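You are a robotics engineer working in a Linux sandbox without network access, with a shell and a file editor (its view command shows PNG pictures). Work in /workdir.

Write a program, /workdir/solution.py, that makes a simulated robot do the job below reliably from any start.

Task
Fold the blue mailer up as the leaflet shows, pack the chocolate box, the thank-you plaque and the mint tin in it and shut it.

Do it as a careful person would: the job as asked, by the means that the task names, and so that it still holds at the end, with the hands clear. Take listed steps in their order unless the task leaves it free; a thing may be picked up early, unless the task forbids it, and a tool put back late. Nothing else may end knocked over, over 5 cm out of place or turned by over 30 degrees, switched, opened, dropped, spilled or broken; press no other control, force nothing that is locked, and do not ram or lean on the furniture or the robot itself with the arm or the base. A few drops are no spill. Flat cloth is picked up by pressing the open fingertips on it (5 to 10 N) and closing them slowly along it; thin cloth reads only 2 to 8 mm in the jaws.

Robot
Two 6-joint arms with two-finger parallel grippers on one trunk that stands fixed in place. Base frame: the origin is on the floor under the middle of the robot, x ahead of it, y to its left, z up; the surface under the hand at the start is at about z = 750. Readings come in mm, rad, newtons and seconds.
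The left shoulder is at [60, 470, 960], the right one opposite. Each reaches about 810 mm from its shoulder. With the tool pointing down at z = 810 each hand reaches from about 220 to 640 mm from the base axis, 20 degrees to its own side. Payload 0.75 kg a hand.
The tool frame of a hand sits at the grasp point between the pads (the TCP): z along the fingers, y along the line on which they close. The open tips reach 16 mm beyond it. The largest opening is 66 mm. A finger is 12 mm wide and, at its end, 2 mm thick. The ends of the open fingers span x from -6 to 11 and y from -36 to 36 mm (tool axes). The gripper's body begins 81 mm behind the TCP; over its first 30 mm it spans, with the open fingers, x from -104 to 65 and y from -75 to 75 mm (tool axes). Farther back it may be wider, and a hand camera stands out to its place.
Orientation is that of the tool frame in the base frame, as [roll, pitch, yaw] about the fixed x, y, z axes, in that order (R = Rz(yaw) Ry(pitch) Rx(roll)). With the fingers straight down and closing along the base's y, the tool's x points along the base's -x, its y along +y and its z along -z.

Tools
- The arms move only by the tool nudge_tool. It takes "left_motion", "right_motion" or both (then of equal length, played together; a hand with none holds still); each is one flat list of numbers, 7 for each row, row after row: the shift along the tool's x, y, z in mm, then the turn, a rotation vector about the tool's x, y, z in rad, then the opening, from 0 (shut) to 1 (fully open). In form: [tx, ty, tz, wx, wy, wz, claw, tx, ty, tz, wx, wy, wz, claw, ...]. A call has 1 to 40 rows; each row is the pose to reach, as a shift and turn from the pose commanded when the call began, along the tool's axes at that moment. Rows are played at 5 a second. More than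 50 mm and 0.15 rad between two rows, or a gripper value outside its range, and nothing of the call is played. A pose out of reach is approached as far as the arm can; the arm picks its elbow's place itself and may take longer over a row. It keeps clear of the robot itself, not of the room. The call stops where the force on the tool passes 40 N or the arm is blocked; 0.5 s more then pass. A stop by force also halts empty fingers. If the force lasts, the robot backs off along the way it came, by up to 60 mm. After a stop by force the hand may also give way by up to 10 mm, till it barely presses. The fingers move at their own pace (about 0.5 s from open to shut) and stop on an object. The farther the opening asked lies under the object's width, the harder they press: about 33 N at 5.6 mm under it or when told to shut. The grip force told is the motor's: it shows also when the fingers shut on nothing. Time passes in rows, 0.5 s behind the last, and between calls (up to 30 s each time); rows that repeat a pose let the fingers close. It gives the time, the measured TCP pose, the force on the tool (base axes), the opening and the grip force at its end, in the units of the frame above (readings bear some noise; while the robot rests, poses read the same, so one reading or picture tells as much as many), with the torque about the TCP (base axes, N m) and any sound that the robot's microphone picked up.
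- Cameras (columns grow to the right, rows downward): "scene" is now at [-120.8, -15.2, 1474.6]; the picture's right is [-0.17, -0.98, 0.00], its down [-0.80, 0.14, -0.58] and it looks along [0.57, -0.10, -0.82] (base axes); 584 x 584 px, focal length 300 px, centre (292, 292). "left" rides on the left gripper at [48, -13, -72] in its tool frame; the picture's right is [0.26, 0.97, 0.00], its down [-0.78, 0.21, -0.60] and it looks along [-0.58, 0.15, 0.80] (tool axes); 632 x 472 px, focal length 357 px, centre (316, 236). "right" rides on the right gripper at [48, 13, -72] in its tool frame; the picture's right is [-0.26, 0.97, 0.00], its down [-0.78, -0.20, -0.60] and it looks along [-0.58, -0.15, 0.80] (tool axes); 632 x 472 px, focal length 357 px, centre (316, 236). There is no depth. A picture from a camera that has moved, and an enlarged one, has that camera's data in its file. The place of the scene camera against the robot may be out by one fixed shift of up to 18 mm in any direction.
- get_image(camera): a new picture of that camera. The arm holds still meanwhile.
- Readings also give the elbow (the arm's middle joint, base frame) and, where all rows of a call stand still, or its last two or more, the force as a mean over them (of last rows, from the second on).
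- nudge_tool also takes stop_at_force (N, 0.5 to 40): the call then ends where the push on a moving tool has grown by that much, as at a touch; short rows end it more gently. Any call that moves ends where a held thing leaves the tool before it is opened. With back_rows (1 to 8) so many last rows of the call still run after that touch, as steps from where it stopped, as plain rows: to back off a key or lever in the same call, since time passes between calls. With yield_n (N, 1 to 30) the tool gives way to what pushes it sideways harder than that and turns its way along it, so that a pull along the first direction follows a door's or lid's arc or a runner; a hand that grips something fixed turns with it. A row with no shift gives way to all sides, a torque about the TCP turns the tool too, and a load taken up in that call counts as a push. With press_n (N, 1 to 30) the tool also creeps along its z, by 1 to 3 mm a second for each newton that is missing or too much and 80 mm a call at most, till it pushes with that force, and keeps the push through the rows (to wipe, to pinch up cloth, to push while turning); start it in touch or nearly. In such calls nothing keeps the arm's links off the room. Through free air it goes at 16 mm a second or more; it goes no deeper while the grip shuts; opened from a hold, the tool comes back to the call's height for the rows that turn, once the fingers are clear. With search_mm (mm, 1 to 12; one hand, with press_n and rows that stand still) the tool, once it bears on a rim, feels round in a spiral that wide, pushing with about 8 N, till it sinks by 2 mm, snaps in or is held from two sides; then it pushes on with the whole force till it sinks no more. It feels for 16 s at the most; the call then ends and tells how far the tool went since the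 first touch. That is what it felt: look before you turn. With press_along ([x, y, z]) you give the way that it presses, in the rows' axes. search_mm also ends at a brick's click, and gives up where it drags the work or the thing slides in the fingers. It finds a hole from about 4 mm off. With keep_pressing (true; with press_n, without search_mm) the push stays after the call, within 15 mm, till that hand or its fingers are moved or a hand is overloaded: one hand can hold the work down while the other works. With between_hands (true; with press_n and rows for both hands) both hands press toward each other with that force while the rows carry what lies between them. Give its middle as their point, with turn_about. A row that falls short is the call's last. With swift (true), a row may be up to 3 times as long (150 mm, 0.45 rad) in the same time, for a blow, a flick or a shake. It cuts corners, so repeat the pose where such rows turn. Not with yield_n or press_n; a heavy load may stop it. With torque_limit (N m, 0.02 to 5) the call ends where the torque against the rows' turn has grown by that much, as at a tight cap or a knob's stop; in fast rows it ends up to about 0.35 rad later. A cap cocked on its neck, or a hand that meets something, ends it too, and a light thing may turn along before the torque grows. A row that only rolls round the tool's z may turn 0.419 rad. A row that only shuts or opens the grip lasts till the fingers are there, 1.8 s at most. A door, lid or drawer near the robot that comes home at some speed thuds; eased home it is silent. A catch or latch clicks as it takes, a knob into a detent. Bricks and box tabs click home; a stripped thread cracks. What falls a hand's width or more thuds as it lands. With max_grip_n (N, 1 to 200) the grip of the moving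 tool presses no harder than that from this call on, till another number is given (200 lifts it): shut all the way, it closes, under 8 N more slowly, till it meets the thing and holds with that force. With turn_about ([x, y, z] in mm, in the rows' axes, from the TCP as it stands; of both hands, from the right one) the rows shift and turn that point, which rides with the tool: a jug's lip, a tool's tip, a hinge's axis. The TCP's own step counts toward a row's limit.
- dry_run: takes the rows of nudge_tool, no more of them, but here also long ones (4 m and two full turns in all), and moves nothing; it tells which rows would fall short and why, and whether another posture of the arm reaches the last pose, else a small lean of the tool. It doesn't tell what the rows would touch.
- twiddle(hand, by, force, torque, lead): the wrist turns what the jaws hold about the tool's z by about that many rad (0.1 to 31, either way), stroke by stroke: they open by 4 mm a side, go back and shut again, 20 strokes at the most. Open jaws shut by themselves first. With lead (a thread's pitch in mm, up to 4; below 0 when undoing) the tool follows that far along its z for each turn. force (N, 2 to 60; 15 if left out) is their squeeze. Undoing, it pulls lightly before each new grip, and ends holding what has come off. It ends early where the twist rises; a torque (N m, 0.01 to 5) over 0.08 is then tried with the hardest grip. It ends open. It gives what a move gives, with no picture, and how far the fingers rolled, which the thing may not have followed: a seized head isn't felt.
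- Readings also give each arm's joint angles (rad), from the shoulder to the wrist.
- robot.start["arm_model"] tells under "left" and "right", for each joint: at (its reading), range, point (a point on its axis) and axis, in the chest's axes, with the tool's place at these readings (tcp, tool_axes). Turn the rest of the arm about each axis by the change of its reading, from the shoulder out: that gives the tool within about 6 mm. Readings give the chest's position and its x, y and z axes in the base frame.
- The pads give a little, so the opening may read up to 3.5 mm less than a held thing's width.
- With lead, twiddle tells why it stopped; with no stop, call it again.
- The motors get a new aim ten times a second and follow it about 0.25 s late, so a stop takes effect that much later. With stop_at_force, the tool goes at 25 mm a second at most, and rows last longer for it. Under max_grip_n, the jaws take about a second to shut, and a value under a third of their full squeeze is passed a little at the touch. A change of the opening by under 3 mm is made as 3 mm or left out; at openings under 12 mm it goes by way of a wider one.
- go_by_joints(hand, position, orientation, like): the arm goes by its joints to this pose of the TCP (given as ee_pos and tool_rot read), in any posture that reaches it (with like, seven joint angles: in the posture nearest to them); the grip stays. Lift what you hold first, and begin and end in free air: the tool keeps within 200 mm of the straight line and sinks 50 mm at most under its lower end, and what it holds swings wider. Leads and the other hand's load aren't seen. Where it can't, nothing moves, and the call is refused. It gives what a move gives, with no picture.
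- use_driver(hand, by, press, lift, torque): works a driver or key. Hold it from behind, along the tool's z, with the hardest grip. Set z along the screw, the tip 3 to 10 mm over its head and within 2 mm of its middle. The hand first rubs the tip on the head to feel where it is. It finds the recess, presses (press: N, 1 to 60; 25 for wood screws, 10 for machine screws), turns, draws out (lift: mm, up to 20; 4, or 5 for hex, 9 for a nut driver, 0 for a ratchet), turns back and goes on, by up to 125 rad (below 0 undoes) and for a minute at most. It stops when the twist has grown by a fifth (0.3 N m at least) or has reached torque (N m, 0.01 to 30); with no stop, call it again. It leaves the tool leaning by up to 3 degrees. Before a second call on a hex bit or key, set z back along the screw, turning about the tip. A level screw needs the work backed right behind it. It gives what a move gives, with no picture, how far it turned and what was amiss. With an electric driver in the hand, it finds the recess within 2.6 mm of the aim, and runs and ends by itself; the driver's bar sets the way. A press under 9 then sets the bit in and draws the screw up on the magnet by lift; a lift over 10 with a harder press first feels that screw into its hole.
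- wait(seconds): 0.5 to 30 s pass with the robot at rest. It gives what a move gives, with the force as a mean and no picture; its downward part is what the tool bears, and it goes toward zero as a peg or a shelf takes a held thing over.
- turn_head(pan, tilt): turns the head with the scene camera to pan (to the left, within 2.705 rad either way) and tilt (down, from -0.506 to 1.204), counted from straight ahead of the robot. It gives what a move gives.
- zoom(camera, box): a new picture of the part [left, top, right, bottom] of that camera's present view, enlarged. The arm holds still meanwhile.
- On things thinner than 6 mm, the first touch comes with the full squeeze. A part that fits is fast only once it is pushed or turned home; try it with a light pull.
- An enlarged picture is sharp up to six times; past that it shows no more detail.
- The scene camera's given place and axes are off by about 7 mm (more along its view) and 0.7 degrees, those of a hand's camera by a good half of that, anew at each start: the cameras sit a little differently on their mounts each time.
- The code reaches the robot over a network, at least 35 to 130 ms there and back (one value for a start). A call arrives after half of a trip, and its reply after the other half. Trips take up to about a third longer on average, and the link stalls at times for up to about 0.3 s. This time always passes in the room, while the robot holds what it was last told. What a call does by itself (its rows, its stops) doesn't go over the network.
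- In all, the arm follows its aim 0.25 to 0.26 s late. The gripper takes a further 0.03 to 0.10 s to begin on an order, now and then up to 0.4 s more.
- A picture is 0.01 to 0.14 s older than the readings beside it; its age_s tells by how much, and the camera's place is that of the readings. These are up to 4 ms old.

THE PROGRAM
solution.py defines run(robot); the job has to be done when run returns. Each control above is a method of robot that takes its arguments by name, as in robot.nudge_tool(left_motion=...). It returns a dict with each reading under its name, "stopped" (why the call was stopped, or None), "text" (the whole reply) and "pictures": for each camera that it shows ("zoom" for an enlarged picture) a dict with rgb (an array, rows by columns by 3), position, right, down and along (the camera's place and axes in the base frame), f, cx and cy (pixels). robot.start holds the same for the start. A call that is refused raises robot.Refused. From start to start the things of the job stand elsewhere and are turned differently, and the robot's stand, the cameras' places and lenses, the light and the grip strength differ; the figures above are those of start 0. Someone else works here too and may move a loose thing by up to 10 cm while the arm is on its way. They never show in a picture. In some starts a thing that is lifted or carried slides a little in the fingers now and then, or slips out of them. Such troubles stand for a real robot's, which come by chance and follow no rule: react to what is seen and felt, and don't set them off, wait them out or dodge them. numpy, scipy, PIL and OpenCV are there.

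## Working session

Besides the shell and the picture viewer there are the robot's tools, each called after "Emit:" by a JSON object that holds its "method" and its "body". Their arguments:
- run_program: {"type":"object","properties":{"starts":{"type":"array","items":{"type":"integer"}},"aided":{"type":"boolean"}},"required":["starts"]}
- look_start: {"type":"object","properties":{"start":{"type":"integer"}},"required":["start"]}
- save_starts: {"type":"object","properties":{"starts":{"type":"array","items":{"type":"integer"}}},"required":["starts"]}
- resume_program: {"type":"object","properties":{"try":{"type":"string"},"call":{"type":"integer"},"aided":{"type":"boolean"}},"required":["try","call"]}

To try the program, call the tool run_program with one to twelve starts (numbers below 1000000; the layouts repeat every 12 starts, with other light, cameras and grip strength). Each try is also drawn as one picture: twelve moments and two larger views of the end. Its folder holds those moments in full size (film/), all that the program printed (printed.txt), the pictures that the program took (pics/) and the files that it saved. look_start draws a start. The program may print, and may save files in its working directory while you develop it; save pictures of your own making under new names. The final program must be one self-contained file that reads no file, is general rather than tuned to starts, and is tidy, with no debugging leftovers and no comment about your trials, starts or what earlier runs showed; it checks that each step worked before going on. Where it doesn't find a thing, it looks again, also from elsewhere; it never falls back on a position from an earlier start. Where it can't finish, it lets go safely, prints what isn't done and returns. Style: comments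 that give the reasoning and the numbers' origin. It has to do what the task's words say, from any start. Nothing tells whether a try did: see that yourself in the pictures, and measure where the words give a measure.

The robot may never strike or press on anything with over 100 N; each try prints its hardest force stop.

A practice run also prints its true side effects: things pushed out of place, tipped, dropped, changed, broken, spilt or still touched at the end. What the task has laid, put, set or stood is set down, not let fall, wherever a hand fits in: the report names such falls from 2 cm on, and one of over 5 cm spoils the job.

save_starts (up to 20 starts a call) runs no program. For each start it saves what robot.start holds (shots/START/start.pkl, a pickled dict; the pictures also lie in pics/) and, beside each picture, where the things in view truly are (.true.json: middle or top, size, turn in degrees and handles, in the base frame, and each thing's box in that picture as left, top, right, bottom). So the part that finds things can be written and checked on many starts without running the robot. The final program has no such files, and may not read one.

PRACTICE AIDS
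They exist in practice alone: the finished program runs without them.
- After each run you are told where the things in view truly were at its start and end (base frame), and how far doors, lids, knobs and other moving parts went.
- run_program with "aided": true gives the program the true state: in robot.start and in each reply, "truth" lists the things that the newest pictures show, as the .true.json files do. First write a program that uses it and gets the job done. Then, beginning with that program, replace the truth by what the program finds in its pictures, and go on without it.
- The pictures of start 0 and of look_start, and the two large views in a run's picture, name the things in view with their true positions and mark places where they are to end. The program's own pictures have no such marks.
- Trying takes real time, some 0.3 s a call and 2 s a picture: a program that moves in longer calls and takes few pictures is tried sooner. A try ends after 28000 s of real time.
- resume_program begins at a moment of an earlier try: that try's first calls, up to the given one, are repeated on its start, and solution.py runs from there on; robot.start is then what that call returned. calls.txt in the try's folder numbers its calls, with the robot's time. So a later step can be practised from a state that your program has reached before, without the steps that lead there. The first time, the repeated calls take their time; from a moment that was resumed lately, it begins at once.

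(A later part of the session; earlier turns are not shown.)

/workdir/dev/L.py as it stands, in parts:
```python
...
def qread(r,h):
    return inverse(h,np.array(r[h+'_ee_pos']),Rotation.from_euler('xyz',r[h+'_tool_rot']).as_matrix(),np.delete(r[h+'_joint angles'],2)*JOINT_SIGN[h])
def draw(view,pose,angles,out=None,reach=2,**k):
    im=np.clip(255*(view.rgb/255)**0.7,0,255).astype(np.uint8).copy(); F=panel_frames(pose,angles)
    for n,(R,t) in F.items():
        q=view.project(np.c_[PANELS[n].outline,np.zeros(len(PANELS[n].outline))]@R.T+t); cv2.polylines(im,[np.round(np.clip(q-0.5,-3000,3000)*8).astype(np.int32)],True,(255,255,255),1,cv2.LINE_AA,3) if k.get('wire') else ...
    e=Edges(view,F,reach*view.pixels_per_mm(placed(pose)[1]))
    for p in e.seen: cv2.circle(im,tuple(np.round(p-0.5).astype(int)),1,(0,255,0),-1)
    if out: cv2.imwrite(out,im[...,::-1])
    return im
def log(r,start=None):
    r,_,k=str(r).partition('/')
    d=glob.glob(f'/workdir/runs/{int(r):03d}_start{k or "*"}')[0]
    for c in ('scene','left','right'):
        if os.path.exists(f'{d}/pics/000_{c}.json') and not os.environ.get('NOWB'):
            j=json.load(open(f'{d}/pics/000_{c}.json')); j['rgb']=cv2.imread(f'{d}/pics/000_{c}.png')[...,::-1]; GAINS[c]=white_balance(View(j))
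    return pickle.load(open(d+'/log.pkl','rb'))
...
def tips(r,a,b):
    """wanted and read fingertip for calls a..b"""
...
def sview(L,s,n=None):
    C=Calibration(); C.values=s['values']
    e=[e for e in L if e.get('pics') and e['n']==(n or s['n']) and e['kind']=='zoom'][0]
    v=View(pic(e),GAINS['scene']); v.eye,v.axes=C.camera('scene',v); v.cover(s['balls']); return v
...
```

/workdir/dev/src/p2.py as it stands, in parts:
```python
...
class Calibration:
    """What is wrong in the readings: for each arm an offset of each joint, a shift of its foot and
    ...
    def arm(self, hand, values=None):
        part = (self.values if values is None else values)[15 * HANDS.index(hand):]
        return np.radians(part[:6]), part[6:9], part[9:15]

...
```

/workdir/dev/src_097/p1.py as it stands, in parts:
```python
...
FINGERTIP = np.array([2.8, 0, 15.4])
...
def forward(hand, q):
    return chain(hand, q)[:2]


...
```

```bash
cd /workdir; sed -n 5,18p runs/102_start42/dev.txt | cut -c1-130; echo; cat > /tmp/a.py <<'E'
exec(open('dev/L.py').read())
tips('98/44',198,218)
L=log('98/44'); s=[s for s in L if s['kind']=='survey' and s['n']==234][0]; s0=[s for s in L if s['kind']=='survey' and s['n']==198][0]
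ims=[draw(sview(L,s0),s0['pose'],s0['angles'],None,wire=1)[...,::-1], draw(sview(L,s,s['n0']+1),s['before'][0],s['before'][1],None,wire=1)[...,::-1]]
cv2.imwrite('/tmp/m.png',np.hstack(ims)); print(s['tp'],s['ta'])
print(); L=log('98/45'); n=[e['n'] for e in L if e['kind']=='state' and e['step']=='stand up the back wall'][0]; tips('98/45',n,n+18)
E
python3 /tmp/a.py
```

```text
401   side view lid=-48/-47 tf=61/61 rw=13 lbe=84 lw=-2
406 [102. 137.  88.] [-1.7 -0.5 -0.4] {'lid': -46.9, 'left wing': -1.5, 'tuck flap': 60.8, 'back wall': 89.2}
409 [ 88. 137. 104.] [-1.9 -0.4 -2.5] {'lid': -41.4, 'left wing': 4.3, 'tuck flap': 60.8, 'back wall': 89.4}
412 [ 77. 137. 116.] [-1.8 -0.1 -4.2] {'lid': -36.2, 'left wing': 12.8, 'tuck flap': 60.8, 'back wall': 89.9}
415 [ 67. 132. 127.] [ 0.   0.9 -2.9] {'lid': -33.4, 'left wing': 27.0, 'tuck flap': 60.8, 'back wall': 90.3}
418 [ 59. 122. 136.] [ 0.4  1.  -0.2] {'lid': -32.9, 'left wing': 45.0, 'tuck flap': 60.8, 'back wall': 90.6}
421 [ 55. 107. 141.] [-1.3 -0.5  1.9] {'lid': -35.2, 'left wing': 67.8, 'tuck flap': 60.8, 'back wall': 90.8}
424 [ 60.  90. 136.] [-2.5 -2.4  1.6] {'lid': -39.5, 'left wing': 92.1, 'tuck flap': 60.8, 'back wall': 90.8}
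427 [ 66.  74. 129.] [-0.6 -1.9  0.2] {'lid': -43.9, 'left wing': 120.2, 'tuck flap': 60.8, 'back wall': 90.8}
430 [ 73.  62. 121.] [-1.5 -2.9 -0.4] {'lid': -48.6, 'left wing': 142.3, 'tuck flap': 60.8, 'back wall': 90.3}
433 [ 78.  58. 115.] [-0.9 -3.   0.3] {'lid': -51.1, 'left wing': 152.1, 'tuck flap': 60.4, 'back wall': 89.4}
437   at [396.9 -22.3   0.4] err [-0.9  0.2 -0.1] lid=-49/-48 lw=96/99 
437 FOLD IN THE RIGHT WING t=903
439   at [397.2 -23.    0.7] err [-0.5 -0.5  0.2] 

200 l [390. 105.  90.] miss [ 0.   0.7 -0.9] [ 0.2 -0.5  0. ] F [0. 0. 0.] w 0 0.0
200 r [ 556. -237.   50.] miss [-1.4 -1.   1.3] [ 0.  -0.1 -0.1] F [0. 0. 0.] w 66 65.5
201 l [390. 105.  17.] miss [0.2 0.8 1. ] [ 0.1 -0.2 -0. ] F [0. 0. 0.] w 0 0.0
202 r [ 406. -154.   90.] miss [3.  0.3 1.8] [-0.1 -0.4  0.1] F [0. 0. 0.] w 0 0.0
203 r [ 406. -154.   17.] miss [ 2.2 -0.4  0.9] [-0.4 -0.1 -0.1] F [0. 0. 0.] w 0 0.0
204 l [390. 105.   3.] miss [-0.6  1.4  1.6] [-0.  -0.1 -0.1] F [ 0.  0. -4.] w 0 0.0
204 r [ 406. -154.    3.] miss [-1.  -1.9  0.9] [-0.2  0.1 -0.1] F [ 0.  0. -4.] w 0 0.0
205 l [393. 110.   3.] miss [-3.1 -3.7  1.9] [-0.3 -0.3 -0.4] F [ 0.  0. -4.] w 0 0.0
205 r [ 393. -150.    3.] miss [ 6.2 -5.7  1.4] [-0.1 -0.6 -0.6] F [ 0.  0. -4.] w 0 0.0
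206 l [380. 200. 130.] miss [ 1.8 -0.7  2.1] [-0.8 -0.6  0. ] F [0. 0. 0.] w 0 0.0
206 r [ 380. -200.  130.] miss [-1.3  1.1  2.7] [ 0.5 -0.3  0.1] F [0. 0. 0.] w 0 0.0
208 l [-43.  35.  45.] miss [ 1.   0.8 -0.3] [ 0.  -0.1 -0. ] F [0. 0. 0.] w 0 0.0
209 r [ 150. -200.   50.] miss [ 2.5 -1.3  0.4] [-0.4 -0.2 -0.1] F [0. 0. 0.] w 66 65.5
210 r [ 149. -148.   10.] miss [ 3.3 -1.9  0.4] [-0.6 -0.2 -0.4] F [0. 0. 0.] w 66 65.5
211 l [-43.  35.  19.] miss [2.  0.1 0.7] [-0.  -0.5 -0.2] F [0. 0. 0.] w 0 0.0
212 l [-43.  35.   3.] miss [-1.1  3.1  1.2] [-0.8  1.1  1.8] F [  0.   0. -11.] w 0 0.0
213 l [-43.  35.   3.] miss [-0.9  2.8  1.2] [-1.   1.   1.9] F [  0.   0. -11.] w 0 0.0
213 r [ 149. -148.   10.] miss [ 3.8 -1.3  0.4] [-0.5 -0.3 -0.4] F [0. 0. 0.] w 66 65.5
214 r [ 33. -74.  95.] miss [-11.1   4.4  -3. ] [-0.9 -0.5  2.3] F [-2.  0. -1.] w 66 65.5
215 r [ 33. -74.  95.] miss [-11.6   4.7  -5.2] [-0.9 -0.5  2.3] F [-2.  0. -1.] w 0 0.0
216 l [-43.  35.  45.] miss [ 1.   1.7 -1.3] [-0.1 -0.   0. ] F [0. 0. 0.] w 0 0.0
217 r [ 150. -181.   77.] miss [ -2.2  48.1 -29.8] [-0.  -0.   0.3] F [0. 0. 0.] w 66 65.8
[410.41593619 -31.18135391   1.32792566] {'right front ear': 0.0, 'right inner wall': -0.0, 'right wall top': 0.1, 'left inner wall': -0.0, 'left wing': 0.0, 'right outer wall': 0.0, 'left back ear': 0.1, 'left wall top': 0.4, 'left outer wall': -0.0, 'front wall': 1.0, 'tuck flap': -0.0, 'lid': -0.0, 'back wall': 14.8, 'right wing': 20.8, 'right back ear': 0.1, 'left front ear': 0.1}

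154 l [-43.  35.  45.] miss [-0.9  0.9 -5.7] [ 0.5  0.3 -0.1] F [0. 0. 0.] w 0 0.0
154 r [ 144. -221.   50.] miss [ 2.4  1.8 -1.1] [ 0.3 -0.1 -0.1] F [0. 0. 0.] w 66 66.0
155 r [ 150. -200.   50.] miss [ 0.9 -1.8 -5.1] [-0.4  0.2 -0.2] F [0. 0. 0.] w 66 66.0
156 r [ 148. -148.   10.] miss [-2.6 -2.1 -6.8] [-0.2  0.7 -0.1] F [0. 0. 0.] w 66 66.0
157 l [-43.  35.  19.] miss [-0.6  1.6 -6.3] [ 0.7  0.1 -0. ] F [0. 0. 0.] w 0 0.0
158 l [-43.  35.   3.] miss [-2.6  2.5 -0.8] [-0.4  1.4  1.5] F [  0.   0. -11.] w 0 0.0
159 l [-43.  35.   3.] miss [-2.5  2.  -0.8] [-0.5  1.4  1.6] F [  0.   0. -11.] w 0 0.0
159 r [ 148. -148.   10.] miss [-1.8 -1.7 -6.5] [-0.2  0.6 -0.1] F [0. 0. 0.] w 66 66.0
160 r [ 33. -74.  95.] miss [  7.9 -14.4  -2.1] [-1.   0.3 -1.1] F [-2.  0. -1.] w 66 66.0
161 r [ 33. -74.  95.] miss [ 1.  -4.3  2.8] [-0.4 -0.4  0.8] F [-2.  0. -1.] w 0 2.8
162 r [  3. -74.  76.] miss [ 2.6 -4.9  3.4] [-0.7 -2.1  1.2] F [-1.  0. -5.] w 0 2.2
163 r [ -3. -74.  65.] miss [ 4.7 -5.2  6.3] [-0.8 -2.9  1.3] F [ 0.  0. -9.] w 0 2.2
164 r [ -5. -74.  61.] miss [ 3.3 -5.4  4.2] [-1.1 -3.2  1.6] F [  0.   0. -10.] w 0 2.5
165 r [ -5. -74.  57.] miss [ 0.4 -5.5 -4.4] [-1.8 -2.5  1.7] F [  0.   0. -11.] w 0 2.5
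166 r [ -7. -74.  53.] miss [ 1.6 -5.5 -1.7] [-1.8 -3.4  2.2] F [  0.   0. -12.] w 0 2.5
167 r [ -8. -74.  50.] miss [ 3.  -5.5  1.6] [-1.7 -3.8  2.3] F [  0.   0. -12.] w 0 2.5
168 l [-43.  35.   3.] miss [-0.8  1.3 -1. ] [-1.   1.5  1.8] F [  0.   0. -11.] w 0 0.0
168 r [ -8. -74.  50.] miss [ 2.8 -5.6  1.3] [-1.6 -3.8  2.3] F [  0.   0. -12.] w 0 2.5
169 l [-43.  35.   3.] miss [-0.7  1.2 -1. ] [-1.   1.5  1.8] F [  0.   0. -11.] w 0 0.0
169 r [ -8. -74.  50.] miss [ 2.7 -5.6  1.1] [-1.6 -3.6  2.1] F [  0.   0. -12.] w 0 2.5
170 r [ 73. -74.  91.] miss [ 2.2 -3.5  1.3] [-0.1 -1.   0. ] F [0. 0. 0.] w 0 4.7
```

View /tmp/m.png

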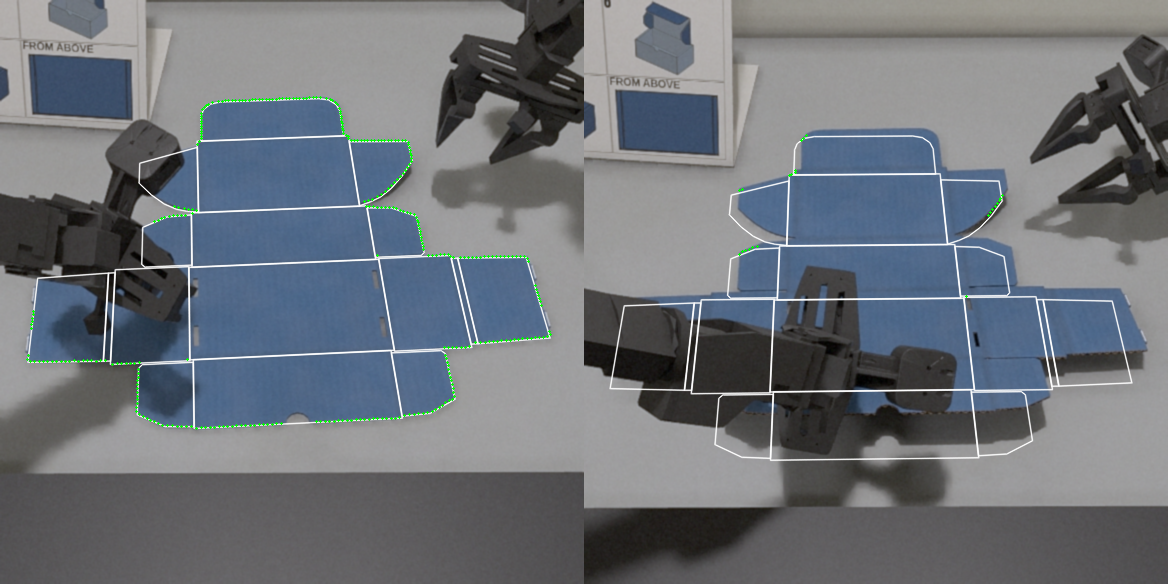

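```bash
cd /workdir; cat > /tmp/a.py <<'E'
exec(open('dev/L.py').read())
for d in sorted(glob.glob('runs/0[789][158]_start*')):
    r=d[5:8]+'/'+d.split('start')[1]
    if int(r[:3]) not in (75,78,81,88,98): continue
    L=log(r); st=[e for e in L if e['kind']=='state' and e['step']=='stand up the back wall']
    if not st: continue
    n=st[0]['n']; s=[e for e in L if e['kind']=='survey' and e['n']<=n][-1]; C=Calibration(); C.values=s['values']; out=[]
    nxt=[e for e in L if e['kind']=='survey' and e['n']>n and e['outs']][0]
    for e in L:
        if 'arms' in e and n<e['n']<n+30 and e['kind']=='nudge_tool':
            q,w,fing,F=e['arms']['right']; off,sh,_=C.arm('right'); A,o=e['frame']
            def T(q): P,R=forward('right',q+off); return (P+sh+R@(FINGERTIP+[0,fing*w/2,0])-o)@A
            p=T(q); m=T(qread(e['r'],'right'))-p
            if abs(p[0]-33)<2 and abs(p[1]+74)<1: out.append((m.round(1),e['r']['right_width']))
    print(r,'wing',s['ta'].get('right wing'),'->',nxt['ta'].get('right wing'),*out[:2],s['values'][15:24].round(1) if 0 else '')
E
python3 /tmp/a.py
```

```text
075/1 wing 20.9 -> 12.5 (array([ 10.1, -14.1,  -3.7]), 66.0) (array([ 1.5, -3.5,  2.9]), 3.4) 
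075/4 wing 33.7 -> 39.6 (array([-10.1,   4.4,  -3.7]), 66.0) (array([-11.6,   4.1,  -4. ]), 0.0) 
075/6 wing 33.2 -> 17.9 (array([ 10.1, -17.9,  -2.3]), 66.0) (array([  5.7, -11.4,  -1.6]), 2.1) 
075/8 wing 35.7 -> 17.4 (array([  4.9, -10.8,  -1.1]), 66.1) (array([-0.9, -5. , -1.8]), 2.6) 
078/12 wing 17.3 -> 17.2 (array([127.9, -66.7, -92.9]), 65.5) (array([  6.9, -13.6,  -2.6]), 66.0) 
078/14 wing 19.1 -> 19.1 (array([126.9, -68.7, -93.9]), 65.9) (array([ 0.3, -5.6, -1.1]), 66.1) 
078/15 wing 18.0 -> 10.7 (array([-2.9, -1.4, -1.7]), 66.0) (array([ 0.6, -3.7,  1.8]), 2.9) 
078/17 wing 16.9 -> 16.9 (array([129.3, -65.6, -93.5]), 65.5) (array([ 2.7, -4. , -0.5]), 66.0) 
078/19 wing 16.7 -> 9.9 (array([-1.5, -4.3, -4.8]), 66.0) (array([ 1.3, -8. , -1.4]), 2.8) 
078/21 wing 18.7 -> 18.7 (array([131.6, -64.3, -94.4]), 65.4) (array([  5.9, -10.5,  -1.4]), 65.9) 
081/22 wing 25.7 -> 15.1 (array([  6.4, -12.7,  -4.2]), 65.9) (array([-2.8, -1.6,  3.4]), 3.2) 
081/23 wing 26.8 -> 26.7 (array([  0.5, -10.6,  -1.1]), 65.8) (array([  3.9, -10.9,   6.2]), 3.1) 
081/28 wing 18.7 -> 9.7 (array([-3.7, -1.5, -4.7]), 66.0) (array([-0.7, -5.7, -1.2]), 2.9) 
081/30 wing 24.6 -> 8.0 (array([  5.3, -11.7,  -3.3]), 65.9) (array([-3.2, -2.5, -0.9]), 4.4) 
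081/32 wing 24.3 -> 14.4 (array([-3.7, -1.1, -1.8]), 65.9) (array([-5.7,  1.9,  1.9]), 2.9) 
088/27 wing 27.5 -> 12.9 (array([ 10.4, -17.4,  -5.7]), 66.0) (array([ 5.1, -8.1, -1.6]), 2.3) 
088/33 wing 24.8 -> 13.9 (array([  5.4, -11.3,  -4.6]), 65.9) (array([-4. , -0.2,  1.8]), 2.6) 
088/34 wing 21.4 -> 13.8 (array([-3.5, -2. , -2.5]), 66.0) (array([-5.2,  1.2,  2.8]), 3.1) 
088/35 wing 28.0 -> 9.6 (array([  2.8, -10.8,  -2.7]), 65.9) (array([-4.1, -1.2, -0.3]), 2.7) 
088/36 wing 19.7 -> 8.2 (array([  6.1, -11.6,  -3.4]), 65.9) (array([-2.6, -0.3,  3.3]), 5.1) 
088/37 wing 23.4 -> 8.9 (array([  7.5, -14.5,  -4. ]), 65.9) (array([-2.8, -4.2,  0.9]), 4.2) 
088/38 wing 20.1 -> 12.1 (array([  6.7, -15. ,  -5.7]), 65.9) (array([ 0.9, -4.6,  2.2]), 3.5) 
088/41 wing 21.8 -> 13.7 (array([-3.9, -1.6, -1.8]), 66.0) (array([-1.9, -3.4,  4. ]), 3.0) 
098/42 wing 26.3 -> 13.4 (array([  4.3, -11.4,  -4.2]), 66.1) (array([ 2.8, -7.8, -1.5]), 3.4) 
098/43 wing 25.1 -> 14.4 (array([  5.1, -11. ,  -3.6]), 66.0) (array([-2.8, -0.1,  2.4]), 3.2) 
098/44 wing 14.2 -> 20.8 (array([-11.1,   4.4,  -3. ]), 65.5) (array([-11.6,   4.7,  -5.2]), 0.0) 
098/45 wing 21.9 -> 12.5 (array([  7.9, -14.4,  -2.1]), 66.0) (array([ 1. , -4.3,  2.8]), 2.8) 
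098/46 wing 23.3 -> 11.0 (array([  7.6, -14.8,  -4.8]), 66.1) (array([-2.3, -4.9, -1.6]), 2.8) 
098/47 wing 22.9 -> 11.1 (array([ 5.1, -9.9, -3.2]), 65.9) (array([-2.1,  1.2,  3. ]), 2.7) 
098/48 wing 22.0 -> 10.2 (array([  7.1, -13.5,  -3.9]), 66.0) (array([-0.5, -3.3,  1.6]), 2.6) 
098/49 wing 21.2 -> 12.4 (array([-5.6,  1.3, -1.3]), 66.0) (array([-3.6,  2.6,  3.8]), 2.3) 
```

```bash
cd /workdir && wc -l dev/src/p*.py && grep -n "    def \|^class \|^def " dev/src/p4.py
```

```text
  251 dev/src/p1.py
  412 dev/src/p2.py
  254 dev/src/p3.py
  888 dev/src/p4.py
 1805 total
8:def apart(first, second):
13:class Lookout:
16:    def __init__(self, rig):
21:    def face(self, pan):
26:    def picture(self, camera, box=None):
42:    def close_up(self, points, margin):
49:    def survey(self, *outcomes):
61:        def doubts(guess, puzzled):
88:    def measure_lid(self, arm):
98:    def outlines(self, name, near=None):
113:    def find(self, name, near=None):
122:    def in_mailer(self, name):
150:def arc(hinge, outward, angle, radius, push=0, lift=0, under=MID, **rest):
160:def crease_force(angle, radius):
165:class Job:
166:    def __init__(self, robot):
175:    def steps(self):
179:        def past(name, angle):
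182:        def look(*outcomes):
185:        def ears(arm):
189:        def side(arm):
197:        def wing(arm):
223:    def run(self):
232:    def insist(self, step):
242:    def attempt(self, name, action):
259:    def wing_lifted(self):
262:    def lid_opening(self):
267:    def park(self, arm):
279:    def park_both(self):
284:    def aside(self, arm, rot, opening, flip=False):
291:    def hold_down(self, arm, v, crosswise=False):
311:    def look_again(self):
318:    def let_go(self):
328:    def press_down(arm, spot, force, rot=None, opening=0):
336:    def calibrate(self):
365:    def bring_home(self, home=HOME):
391:    def drag(self, way, spot):
393:        def at(arm, pose, z, force=0, rows=None):
412:    def tow(self, way):
430:    def pry(arm, hinge, outward, length, top, push, lift=lambda angle: 1, rot=lambda angle: None):
440:    def lift_wing(self):
456:    def fold_back_wall(self):
460:        def fork(angle, radius, v, tilt, rows=2, above=0):
465:        def on_lid(wall, lid, opening, force, rows=2, under=0):
505:    def fold_front_wall(self):
509:        def rot(angle):     # leans away from the holding hand as the wall comes over
512:        def behind(angle, share=1.0, rows=1):
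531:    def fold_ear(self, arm, end):
535:        def at(inside, v, opening=0, rows=None, force=(0, 0), z=27):
551:    def other(self, arm):
555:    def over_side(arm, v, z, tilt, opening=0, force=(0, 0), rows=None):
565:    def raise_side(self, arm):
569:        def rot(tilt):
572:        def on_inner(outer, slope, opening, length=58, rows=None):
605:    def roll_side(self, arm, *outcomes):
627:    def pinch_side(self, arm):
643:    def view_lid(self, arm):
656:    def lead_tuck(self, jaws, bent, rest, push=0):
665:        def at(state, v, opening, rows=None, force=0):
679:    def fold_tuck(self):
683:    def fold_wing(self, arm):
692:        def at(inside, v, opening, rows=None, force=(0, 0)):
707:    def open_lid(self):
714:    def pick_up(self, name, pose):
743:    def set_down(arm, name, spot):
751:    def clear(self, name):
763:    def find_things(self):
768:    def out_of_the_way(self, name):
772:    def pack(self, name):
786:    def check_packed(self, name):
794:    def lower_lid(self):
803:    def astride(u, z, lean, opening, push=0, down=0, tilt=25, rows=6):
807:    def reach_over(self, goal, finger):
816:    def shut_lid(self):
832:    def raise_lid(self):
836:        def at(v, z, down=0, rows=None):
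847:    def tuck_lid(self):
854:        def backstop(u, v, force=0, rows=None, z=40):
880:    def inspect_lid(self, *outcomes):
886:def run(robot):
```

```bash
cd /workdir && cat dev/src/p1.py
```

```text
"""Folds a roll-end mailer from its flat blank, packs three things in it and shuts it.

The arms' readings are degrees off and the folds need millimetres, so the program first calibrates
both arms and all cameras on the blank's known outline. After that the scene camera measures the
mailer's place and fold angles before and after every step, and a step that has not taken is redone.

Lengths are in mm, forces in N; angles are in degrees, except joint angles (rad).
"""
import re
from collections import defaultdict, namedtuple
from contextlib import suppress
from functools import partial

import cv2
import numpy as np
from scipy import ndimage
from scipy.spatial.transform import Rotation


class Trouble(Exception):
    """A step cannot go on as planned."""


# ---------------------------------------------------------------------------------- geometry

def rx(deg):
    c, s = np.cos(np.radians(deg)), np.sin(np.radians(deg))
    return np.array([[1, 0, 0], [0, c, -s], [0, s, c]])


def ry(deg):
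    c, s = np.cos(np.radians(deg)), np.sin(np.radians(deg))
    return np.array([[c, 0, s], [0, 1, 0], [-s, 0, c]])


def rz(deg):
    c, s = np.cos(np.radians(deg)), np.sin(np.radians(deg))
    return np.array([[c, -s, 0], [s, c, 0], [0, 0, 1]])


def rotvec(matrix):
    return Rotation.from_matrix(matrix).as_rotvec()


def rotmat(vector):
    return cv2.Rodrigues(np.array(vector, float))[0]


def unit(v):
    return np.asarray(v, float) / np.linalg.norm(v, axis=-1, keepdims=True)


def wrap(deg, period=360):
    return (deg + period / 2) % period - period / 2


def grid(*axes):
    """All combinations of the axes' values, one to a row."""
    return np.stack(np.meshgrid(*axes, indexing='ij'), -1).reshape(-1, len(axes))


TABLE = 750.0
DECK_X, DECK_Z = 168.0, 833.0     # front top edge of the robot's own deck, which overhangs the table


def placed(pose):
    """Rotation and origin of a frame that lies on the table at pose = (x, y, yaw)."""
    return rz(pose[2]), np.array([pose[0], pose[1], TABLE])


# ---------------------------------------------------------------------------------- the arms

HANDS = ('left', 'right')
SIDE = {'left': 1, 'right': -1}
OTHER = {'left': 'right', 'right': 'left'}

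# Links and joint ranges from robot.start["arm_model"]. Both arms are built alike; the left one
# only counts three of its joints the other way round.
UPPER_ARM, FOREARM, WRIST_TO_TCP = np.array([59.55, 0, 300.0]), 300.0, 199.7
JOINT_MIN = np.array([-3.054, -1.815, 0.035, -3.054, -1.832, -3.054])
JOINT_MAX = np.array([3.054, 1.221, 3.106, 3.054, 2.199, 3.054])
JOINT_SIGN = {'left': np.array([-1, 1, 1, -1, 1, -1]), 'right': np.ones(6)}
FLANGE = np.array([[0, 0, 1.0], [0, 1, 0], [-1, 0, 0]])
DOWN = np.diag([-1.0, 1, -1])
JAWS = 66.0
# The fingers in the tool frame, measured in the hand cameras' pictures: the end of the shut pair, and
# three edges near the end of an open one. A finger's outer flank slopes by 22 degrees.
FINGERTIP = np.array([2.8, 0, 15.4])
FINGER_EDGES = (((-0.1, 32.4, 15.4), (5.7, 32.4, 15.4)),
                ((-2.7, 32.6, 13.5), (-6.0, 33.4, 3.3)),
                ((8.1, 35.0, 13.5), (10.2, 39.2, 3.3)))


def shoulder(hand):
    return np.array([60.0, 470.0 * SIDE[hand], 960.0])


def chain(hand, q):
    """TCP, tool axes, joint axes and a point on each joint axis."""
    a = np.degrees(q)
    top, turn = shoulder(hand), rz(a[0])
    upper = turn @ ry(a[1])
    elbow = top + upper @ UPPER_ARM
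    fore = upper @ ry(a[2] - 90)
    wrist = elbow + fore[:, 0] * FOREARM
    rolled = fore @ rx(a[3])
    end = rolled @ ry(a[4]) @ rx(a[5])
    axes = np.array([[0, 0, 1.0], turn[:, 1], turn[:, 1], fore[:, 0], rolled[:, 1], end[:, 0]])
    return wrist + end[:, 0] * WRIST_TO_TCP, end @ FLANGE, axes, np.array([top, top, elbow, wrist, wrist, wrist])


def forward(hand, q):
    return chain(hand, q)[:2]


def flipped(q):
    """The other wrist posture that gives the same tool pose."""
    return q + [0, 0, 0, np.pi, -2 * q[4], np.pi]


def inverse(hand, tcp, rot, near=None):
    """Elbow-up joint angles: the wrist posture nearest to near, else the one bent downward."""
    wrist = tcp - rot[:, 2] * WRIST_TO_TCP - shoulder(hand)
    span, upper = np.linalg.norm(wrist), np.linalg.norm(UPPER_ARM)
    if not 30 < span < upper + FOREARM - 0.01:
        raise Trouble(f'the {hand} arm cannot reach that far')
    crank = np.arctan2(UPPER_ARM[0], UPPER_ARM[2])
    q1 = np.arctan2(wrist[1], wrist[0])
    q2 = (np.arctan2(np.hypot(*wrist[:2]), wrist[2]) - crank
          - np.arccos((upper**2 + span**2 - FOREARM**2) / (2 * upper * span)))
    q3 = np.pi + crank - np.arccos((upper**2 + FOREARM**2 - span**2) / (2 * upper * FOREARM))
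    m = (rz(np.degrees(q1)) @ ry(np.degrees(q2 + q3) - 90)).T @ rot @ FLANGE.T
    q = np.array([q1, q2, q3, np.arctan2(m[1, 0], -m[2, 0]), np.arccos(np.clip(m[0, 0], -1, 1)),
                  np.arctan2(m[0, 1], m[0, 2])])
    if near is None:
        return q
    return min((near + wrap(k - near, 2 * np.pi) for k in (q, flipped(q))), key=lambda k: np.abs(k - near).sum())


def arm_balls(hand, q, opening):
    """Balls (middle, radius) that together hold the arm, to tell what it hides."""
    tcp, rot, _, (top, _, elbow, wrist, _, _) = chain(hand, q)
    balls = [((0, s * (opening / 2 + y), z), r) for s in (1, -1) for y, z, r in ((0, 8, 11), (6, -12, 19), (12, -42, 28))]
    balls += [((0, y, -82), 34) for y in (-55, 0, 55)] + [((0, 0, z), 52) for z in (-130, -170, -210)]
    balls += [((50, 0, -82), 28), ((-40, 0, -118), 30), ((-85, 0, -114), 40)]
    links = np.r_[np.linspace(wrist, elbow, 7), np.linspace(elbow, top, 7)]
    return [(tcp + rot @ middle, r) for middle, r in balls] + [(middle, 52) for middle in links]


def tool(azimuth, tilt, roll=0):
    """Fingers that lean by tilt from straight down, toward azimuth.

    At roll 0 the jaws close level and the hand camera is underneath; at 180 it is on top.
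    """
    return rz(azimuth) @ ry(-tilt) @ DOWN @ rz(roll)


# ---------------------------------------------------------------------------------- the mailer
# Its frame: origin on the table under the middle of the base, u toward the lid, v to the left.
# All sizes are measured on the flat blank; the creases lie in the card's middle plane.

CARD = 2.8
MID = CARD / 2
HALF_DEPTH, HALF_WIDTH = 56.5, 98.1     # from the middle of the base to its creases
FRONT_EDGE, LID_CREASE, TUCK_CREASE = -130.5, 131.4, 241.4
WING_CREASE, WING_EDGE = 87.2, 152.0
SIDE_WALL = 78.6                        # from the base to the middle of a side's top
INNER_EDGE = 251.5                      # free edge of an inner wall, between its tabs


class Panel:
    """A flat convex piece of the blank that turns up about hinge (two points, in the turn's sense)."""

    def __init__(self, parent, hinge, outline, cut):
        self.parent, self.outline = parent, np.array(outline, float)
        self.hinge = np.array([*hinge[0], 0.0])
        self.axis = unit(np.array([*hinge[1], 0.0]) - self.hinge)
        ends = np.roll(self.outline, -1, axis=0)
        self.normals = unit((ends - self.outline)[:, ::-1] * [1, -1])
        self.normals *= np.sign(((self.outline - self.outline.mean(0)) * self.normals).sum(1))[:, None]
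        self.reach = (self.outline * self.normals).sum(1)
        # Points every 4 mm along the rim; cut has a "c" for each side that is a cut, not a crease.
        rim = [(*(a + unit(b - a) * along), 0, *normal, 0, kind == 'c')
               for a, b, normal, kind in zip(self.outline, ends, self.normals, cut)
               for length in [np.linalg.norm(b - a)] if length > 6
               for along in np.linspace(2.5, length - 2.5, int(length / 4))]
        rim = np.array([p for p in rim if not is_notch_or_tab(*p[:2])], float)
        self.rim, self.outward, self.cut = rim[:, :3], rim[:, 3:6], rim[:, 6] > 0

    def outside(self, points):
        """How far points of the panel's plane lie outside it; below zero inside."""
        return (points[:, :2] @ self.normals.T - self.reach).max(1)


def is_notch_or_tab(u, v):
    return (u < FRONT_EDGE + 1 and abs(v) < 14) or (abs(v) > INNER_EDGE - 1 and 16 < abs(u) < 43)


def make_panels():
    def strip(near, far, half):
        return [(near, half), (far, half), (far, -half), (near, -half)]

    def across(u):
        return (u, 0), (u, -np.sign(u))

    tuck = [(TUCK_CREASE, 82), (284, 82), (295, 79), (304, 70.5), (307, 59)]
    panels = {
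        'base': Panel(None, across(1), strip(-HALF_DEPTH, HALF_DEPTH, HALF_WIDTH), '----'),
        'front wall': Panel('base', across(-HALF_DEPTH), strip(-HALF_DEPTH, FRONT_EDGE, 94.9), '-c--'),
        'back wall': Panel('base', across(HALF_DEPTH), strip(HALF_DEPTH, LID_CREASE, 94.9), '----'),
        'lid': Panel('back wall', across(LID_CREASE), strip(LID_CREASE, TUCK_CREASE, WING_CREASE), '----'),
        'tuck flap': Panel('lid', across(TUCK_CREASE), tuck + [(u, -v) for u, v in tuck[::-1]], 'c' * 9 + '-')}
    ear = [(59.3, 94.9), (59.3, 143), (63, 146.5), (113.5, 146.5), (127, 121), (128.5, 94.9)]
    wing = [(132, WING_CREASE), (134, 100), (137.5, 111), (146, 124), (160, 138), (178.5, WING_EDGE),
            (209.5, WING_EDGE), (231.5, WING_CREASE)]

    def band(near, far, half_near, half_far):
        return [(half_near, near), (half_far, far), (-half_far, far), (-half_near, near)]

    for hand, s in SIDE.items():
        for name, parent, outline, cut in (
                ('back ear', 'back wall', ear, 'ccccc-'),
                ('front ear', 'front wall', [(-u, v) for u, v in ear], 'ccccc-'),
                ('wing', 'lid', wing, 'ccccccc-'),
                ('outer wall', 'base', band(HALF_WIDTH, 173.3, 57.5, 57.5), 'c-c-'),
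                ('wall top', hand + ' outer wall', band(173.3, 180.1, 53.5, 53.5), 'c-c-'),
                ('inner wall', hand + ' wall top', band(180.1, INNER_EDGE, 53.5, 50.7), 'ccc-')):
            crease = s * outline[0][1]
            panels[f'{hand} {name}'] = Panel(parent, ((0, crease), (s, crease)), np.array(outline) * [1, s], cut)
    return panels


PANELS = make_panels()


def panel_frames(pose, angles):
    """Rotation and origin that carry each panel from the flat blank to where it is folded."""
    rot, origin = placed(pose)
    frames = {None: (rot, origin + [0, 0, MID])}
    for name, panel in PANELS.items():
        rot, origin = frames[panel.parent]
        turn = rotmat(np.radians(angles.get(name, 0)) * panel.axis)
        frames[name] = rot @ turn, origin + rot @ (panel.hinge - turn @ panel.hinge)
    del frames[None]
    return frames


# The things to pack, in the order of the stack: length, width and height.
THINGS = {'chocolate box': (110, 50, 17), 'thank-you plaque': (90, 52, 16), 'mint tin': (70, 45, 16)}
# Their colours against the table's grey, as log(red / green) and log(green / blue).
TINTS = {'chocolate box': (1.2, 0.0), 'thank-you plaque': (0.39, 0.48), 'mint tin': (-0.62, 0.35)}
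```

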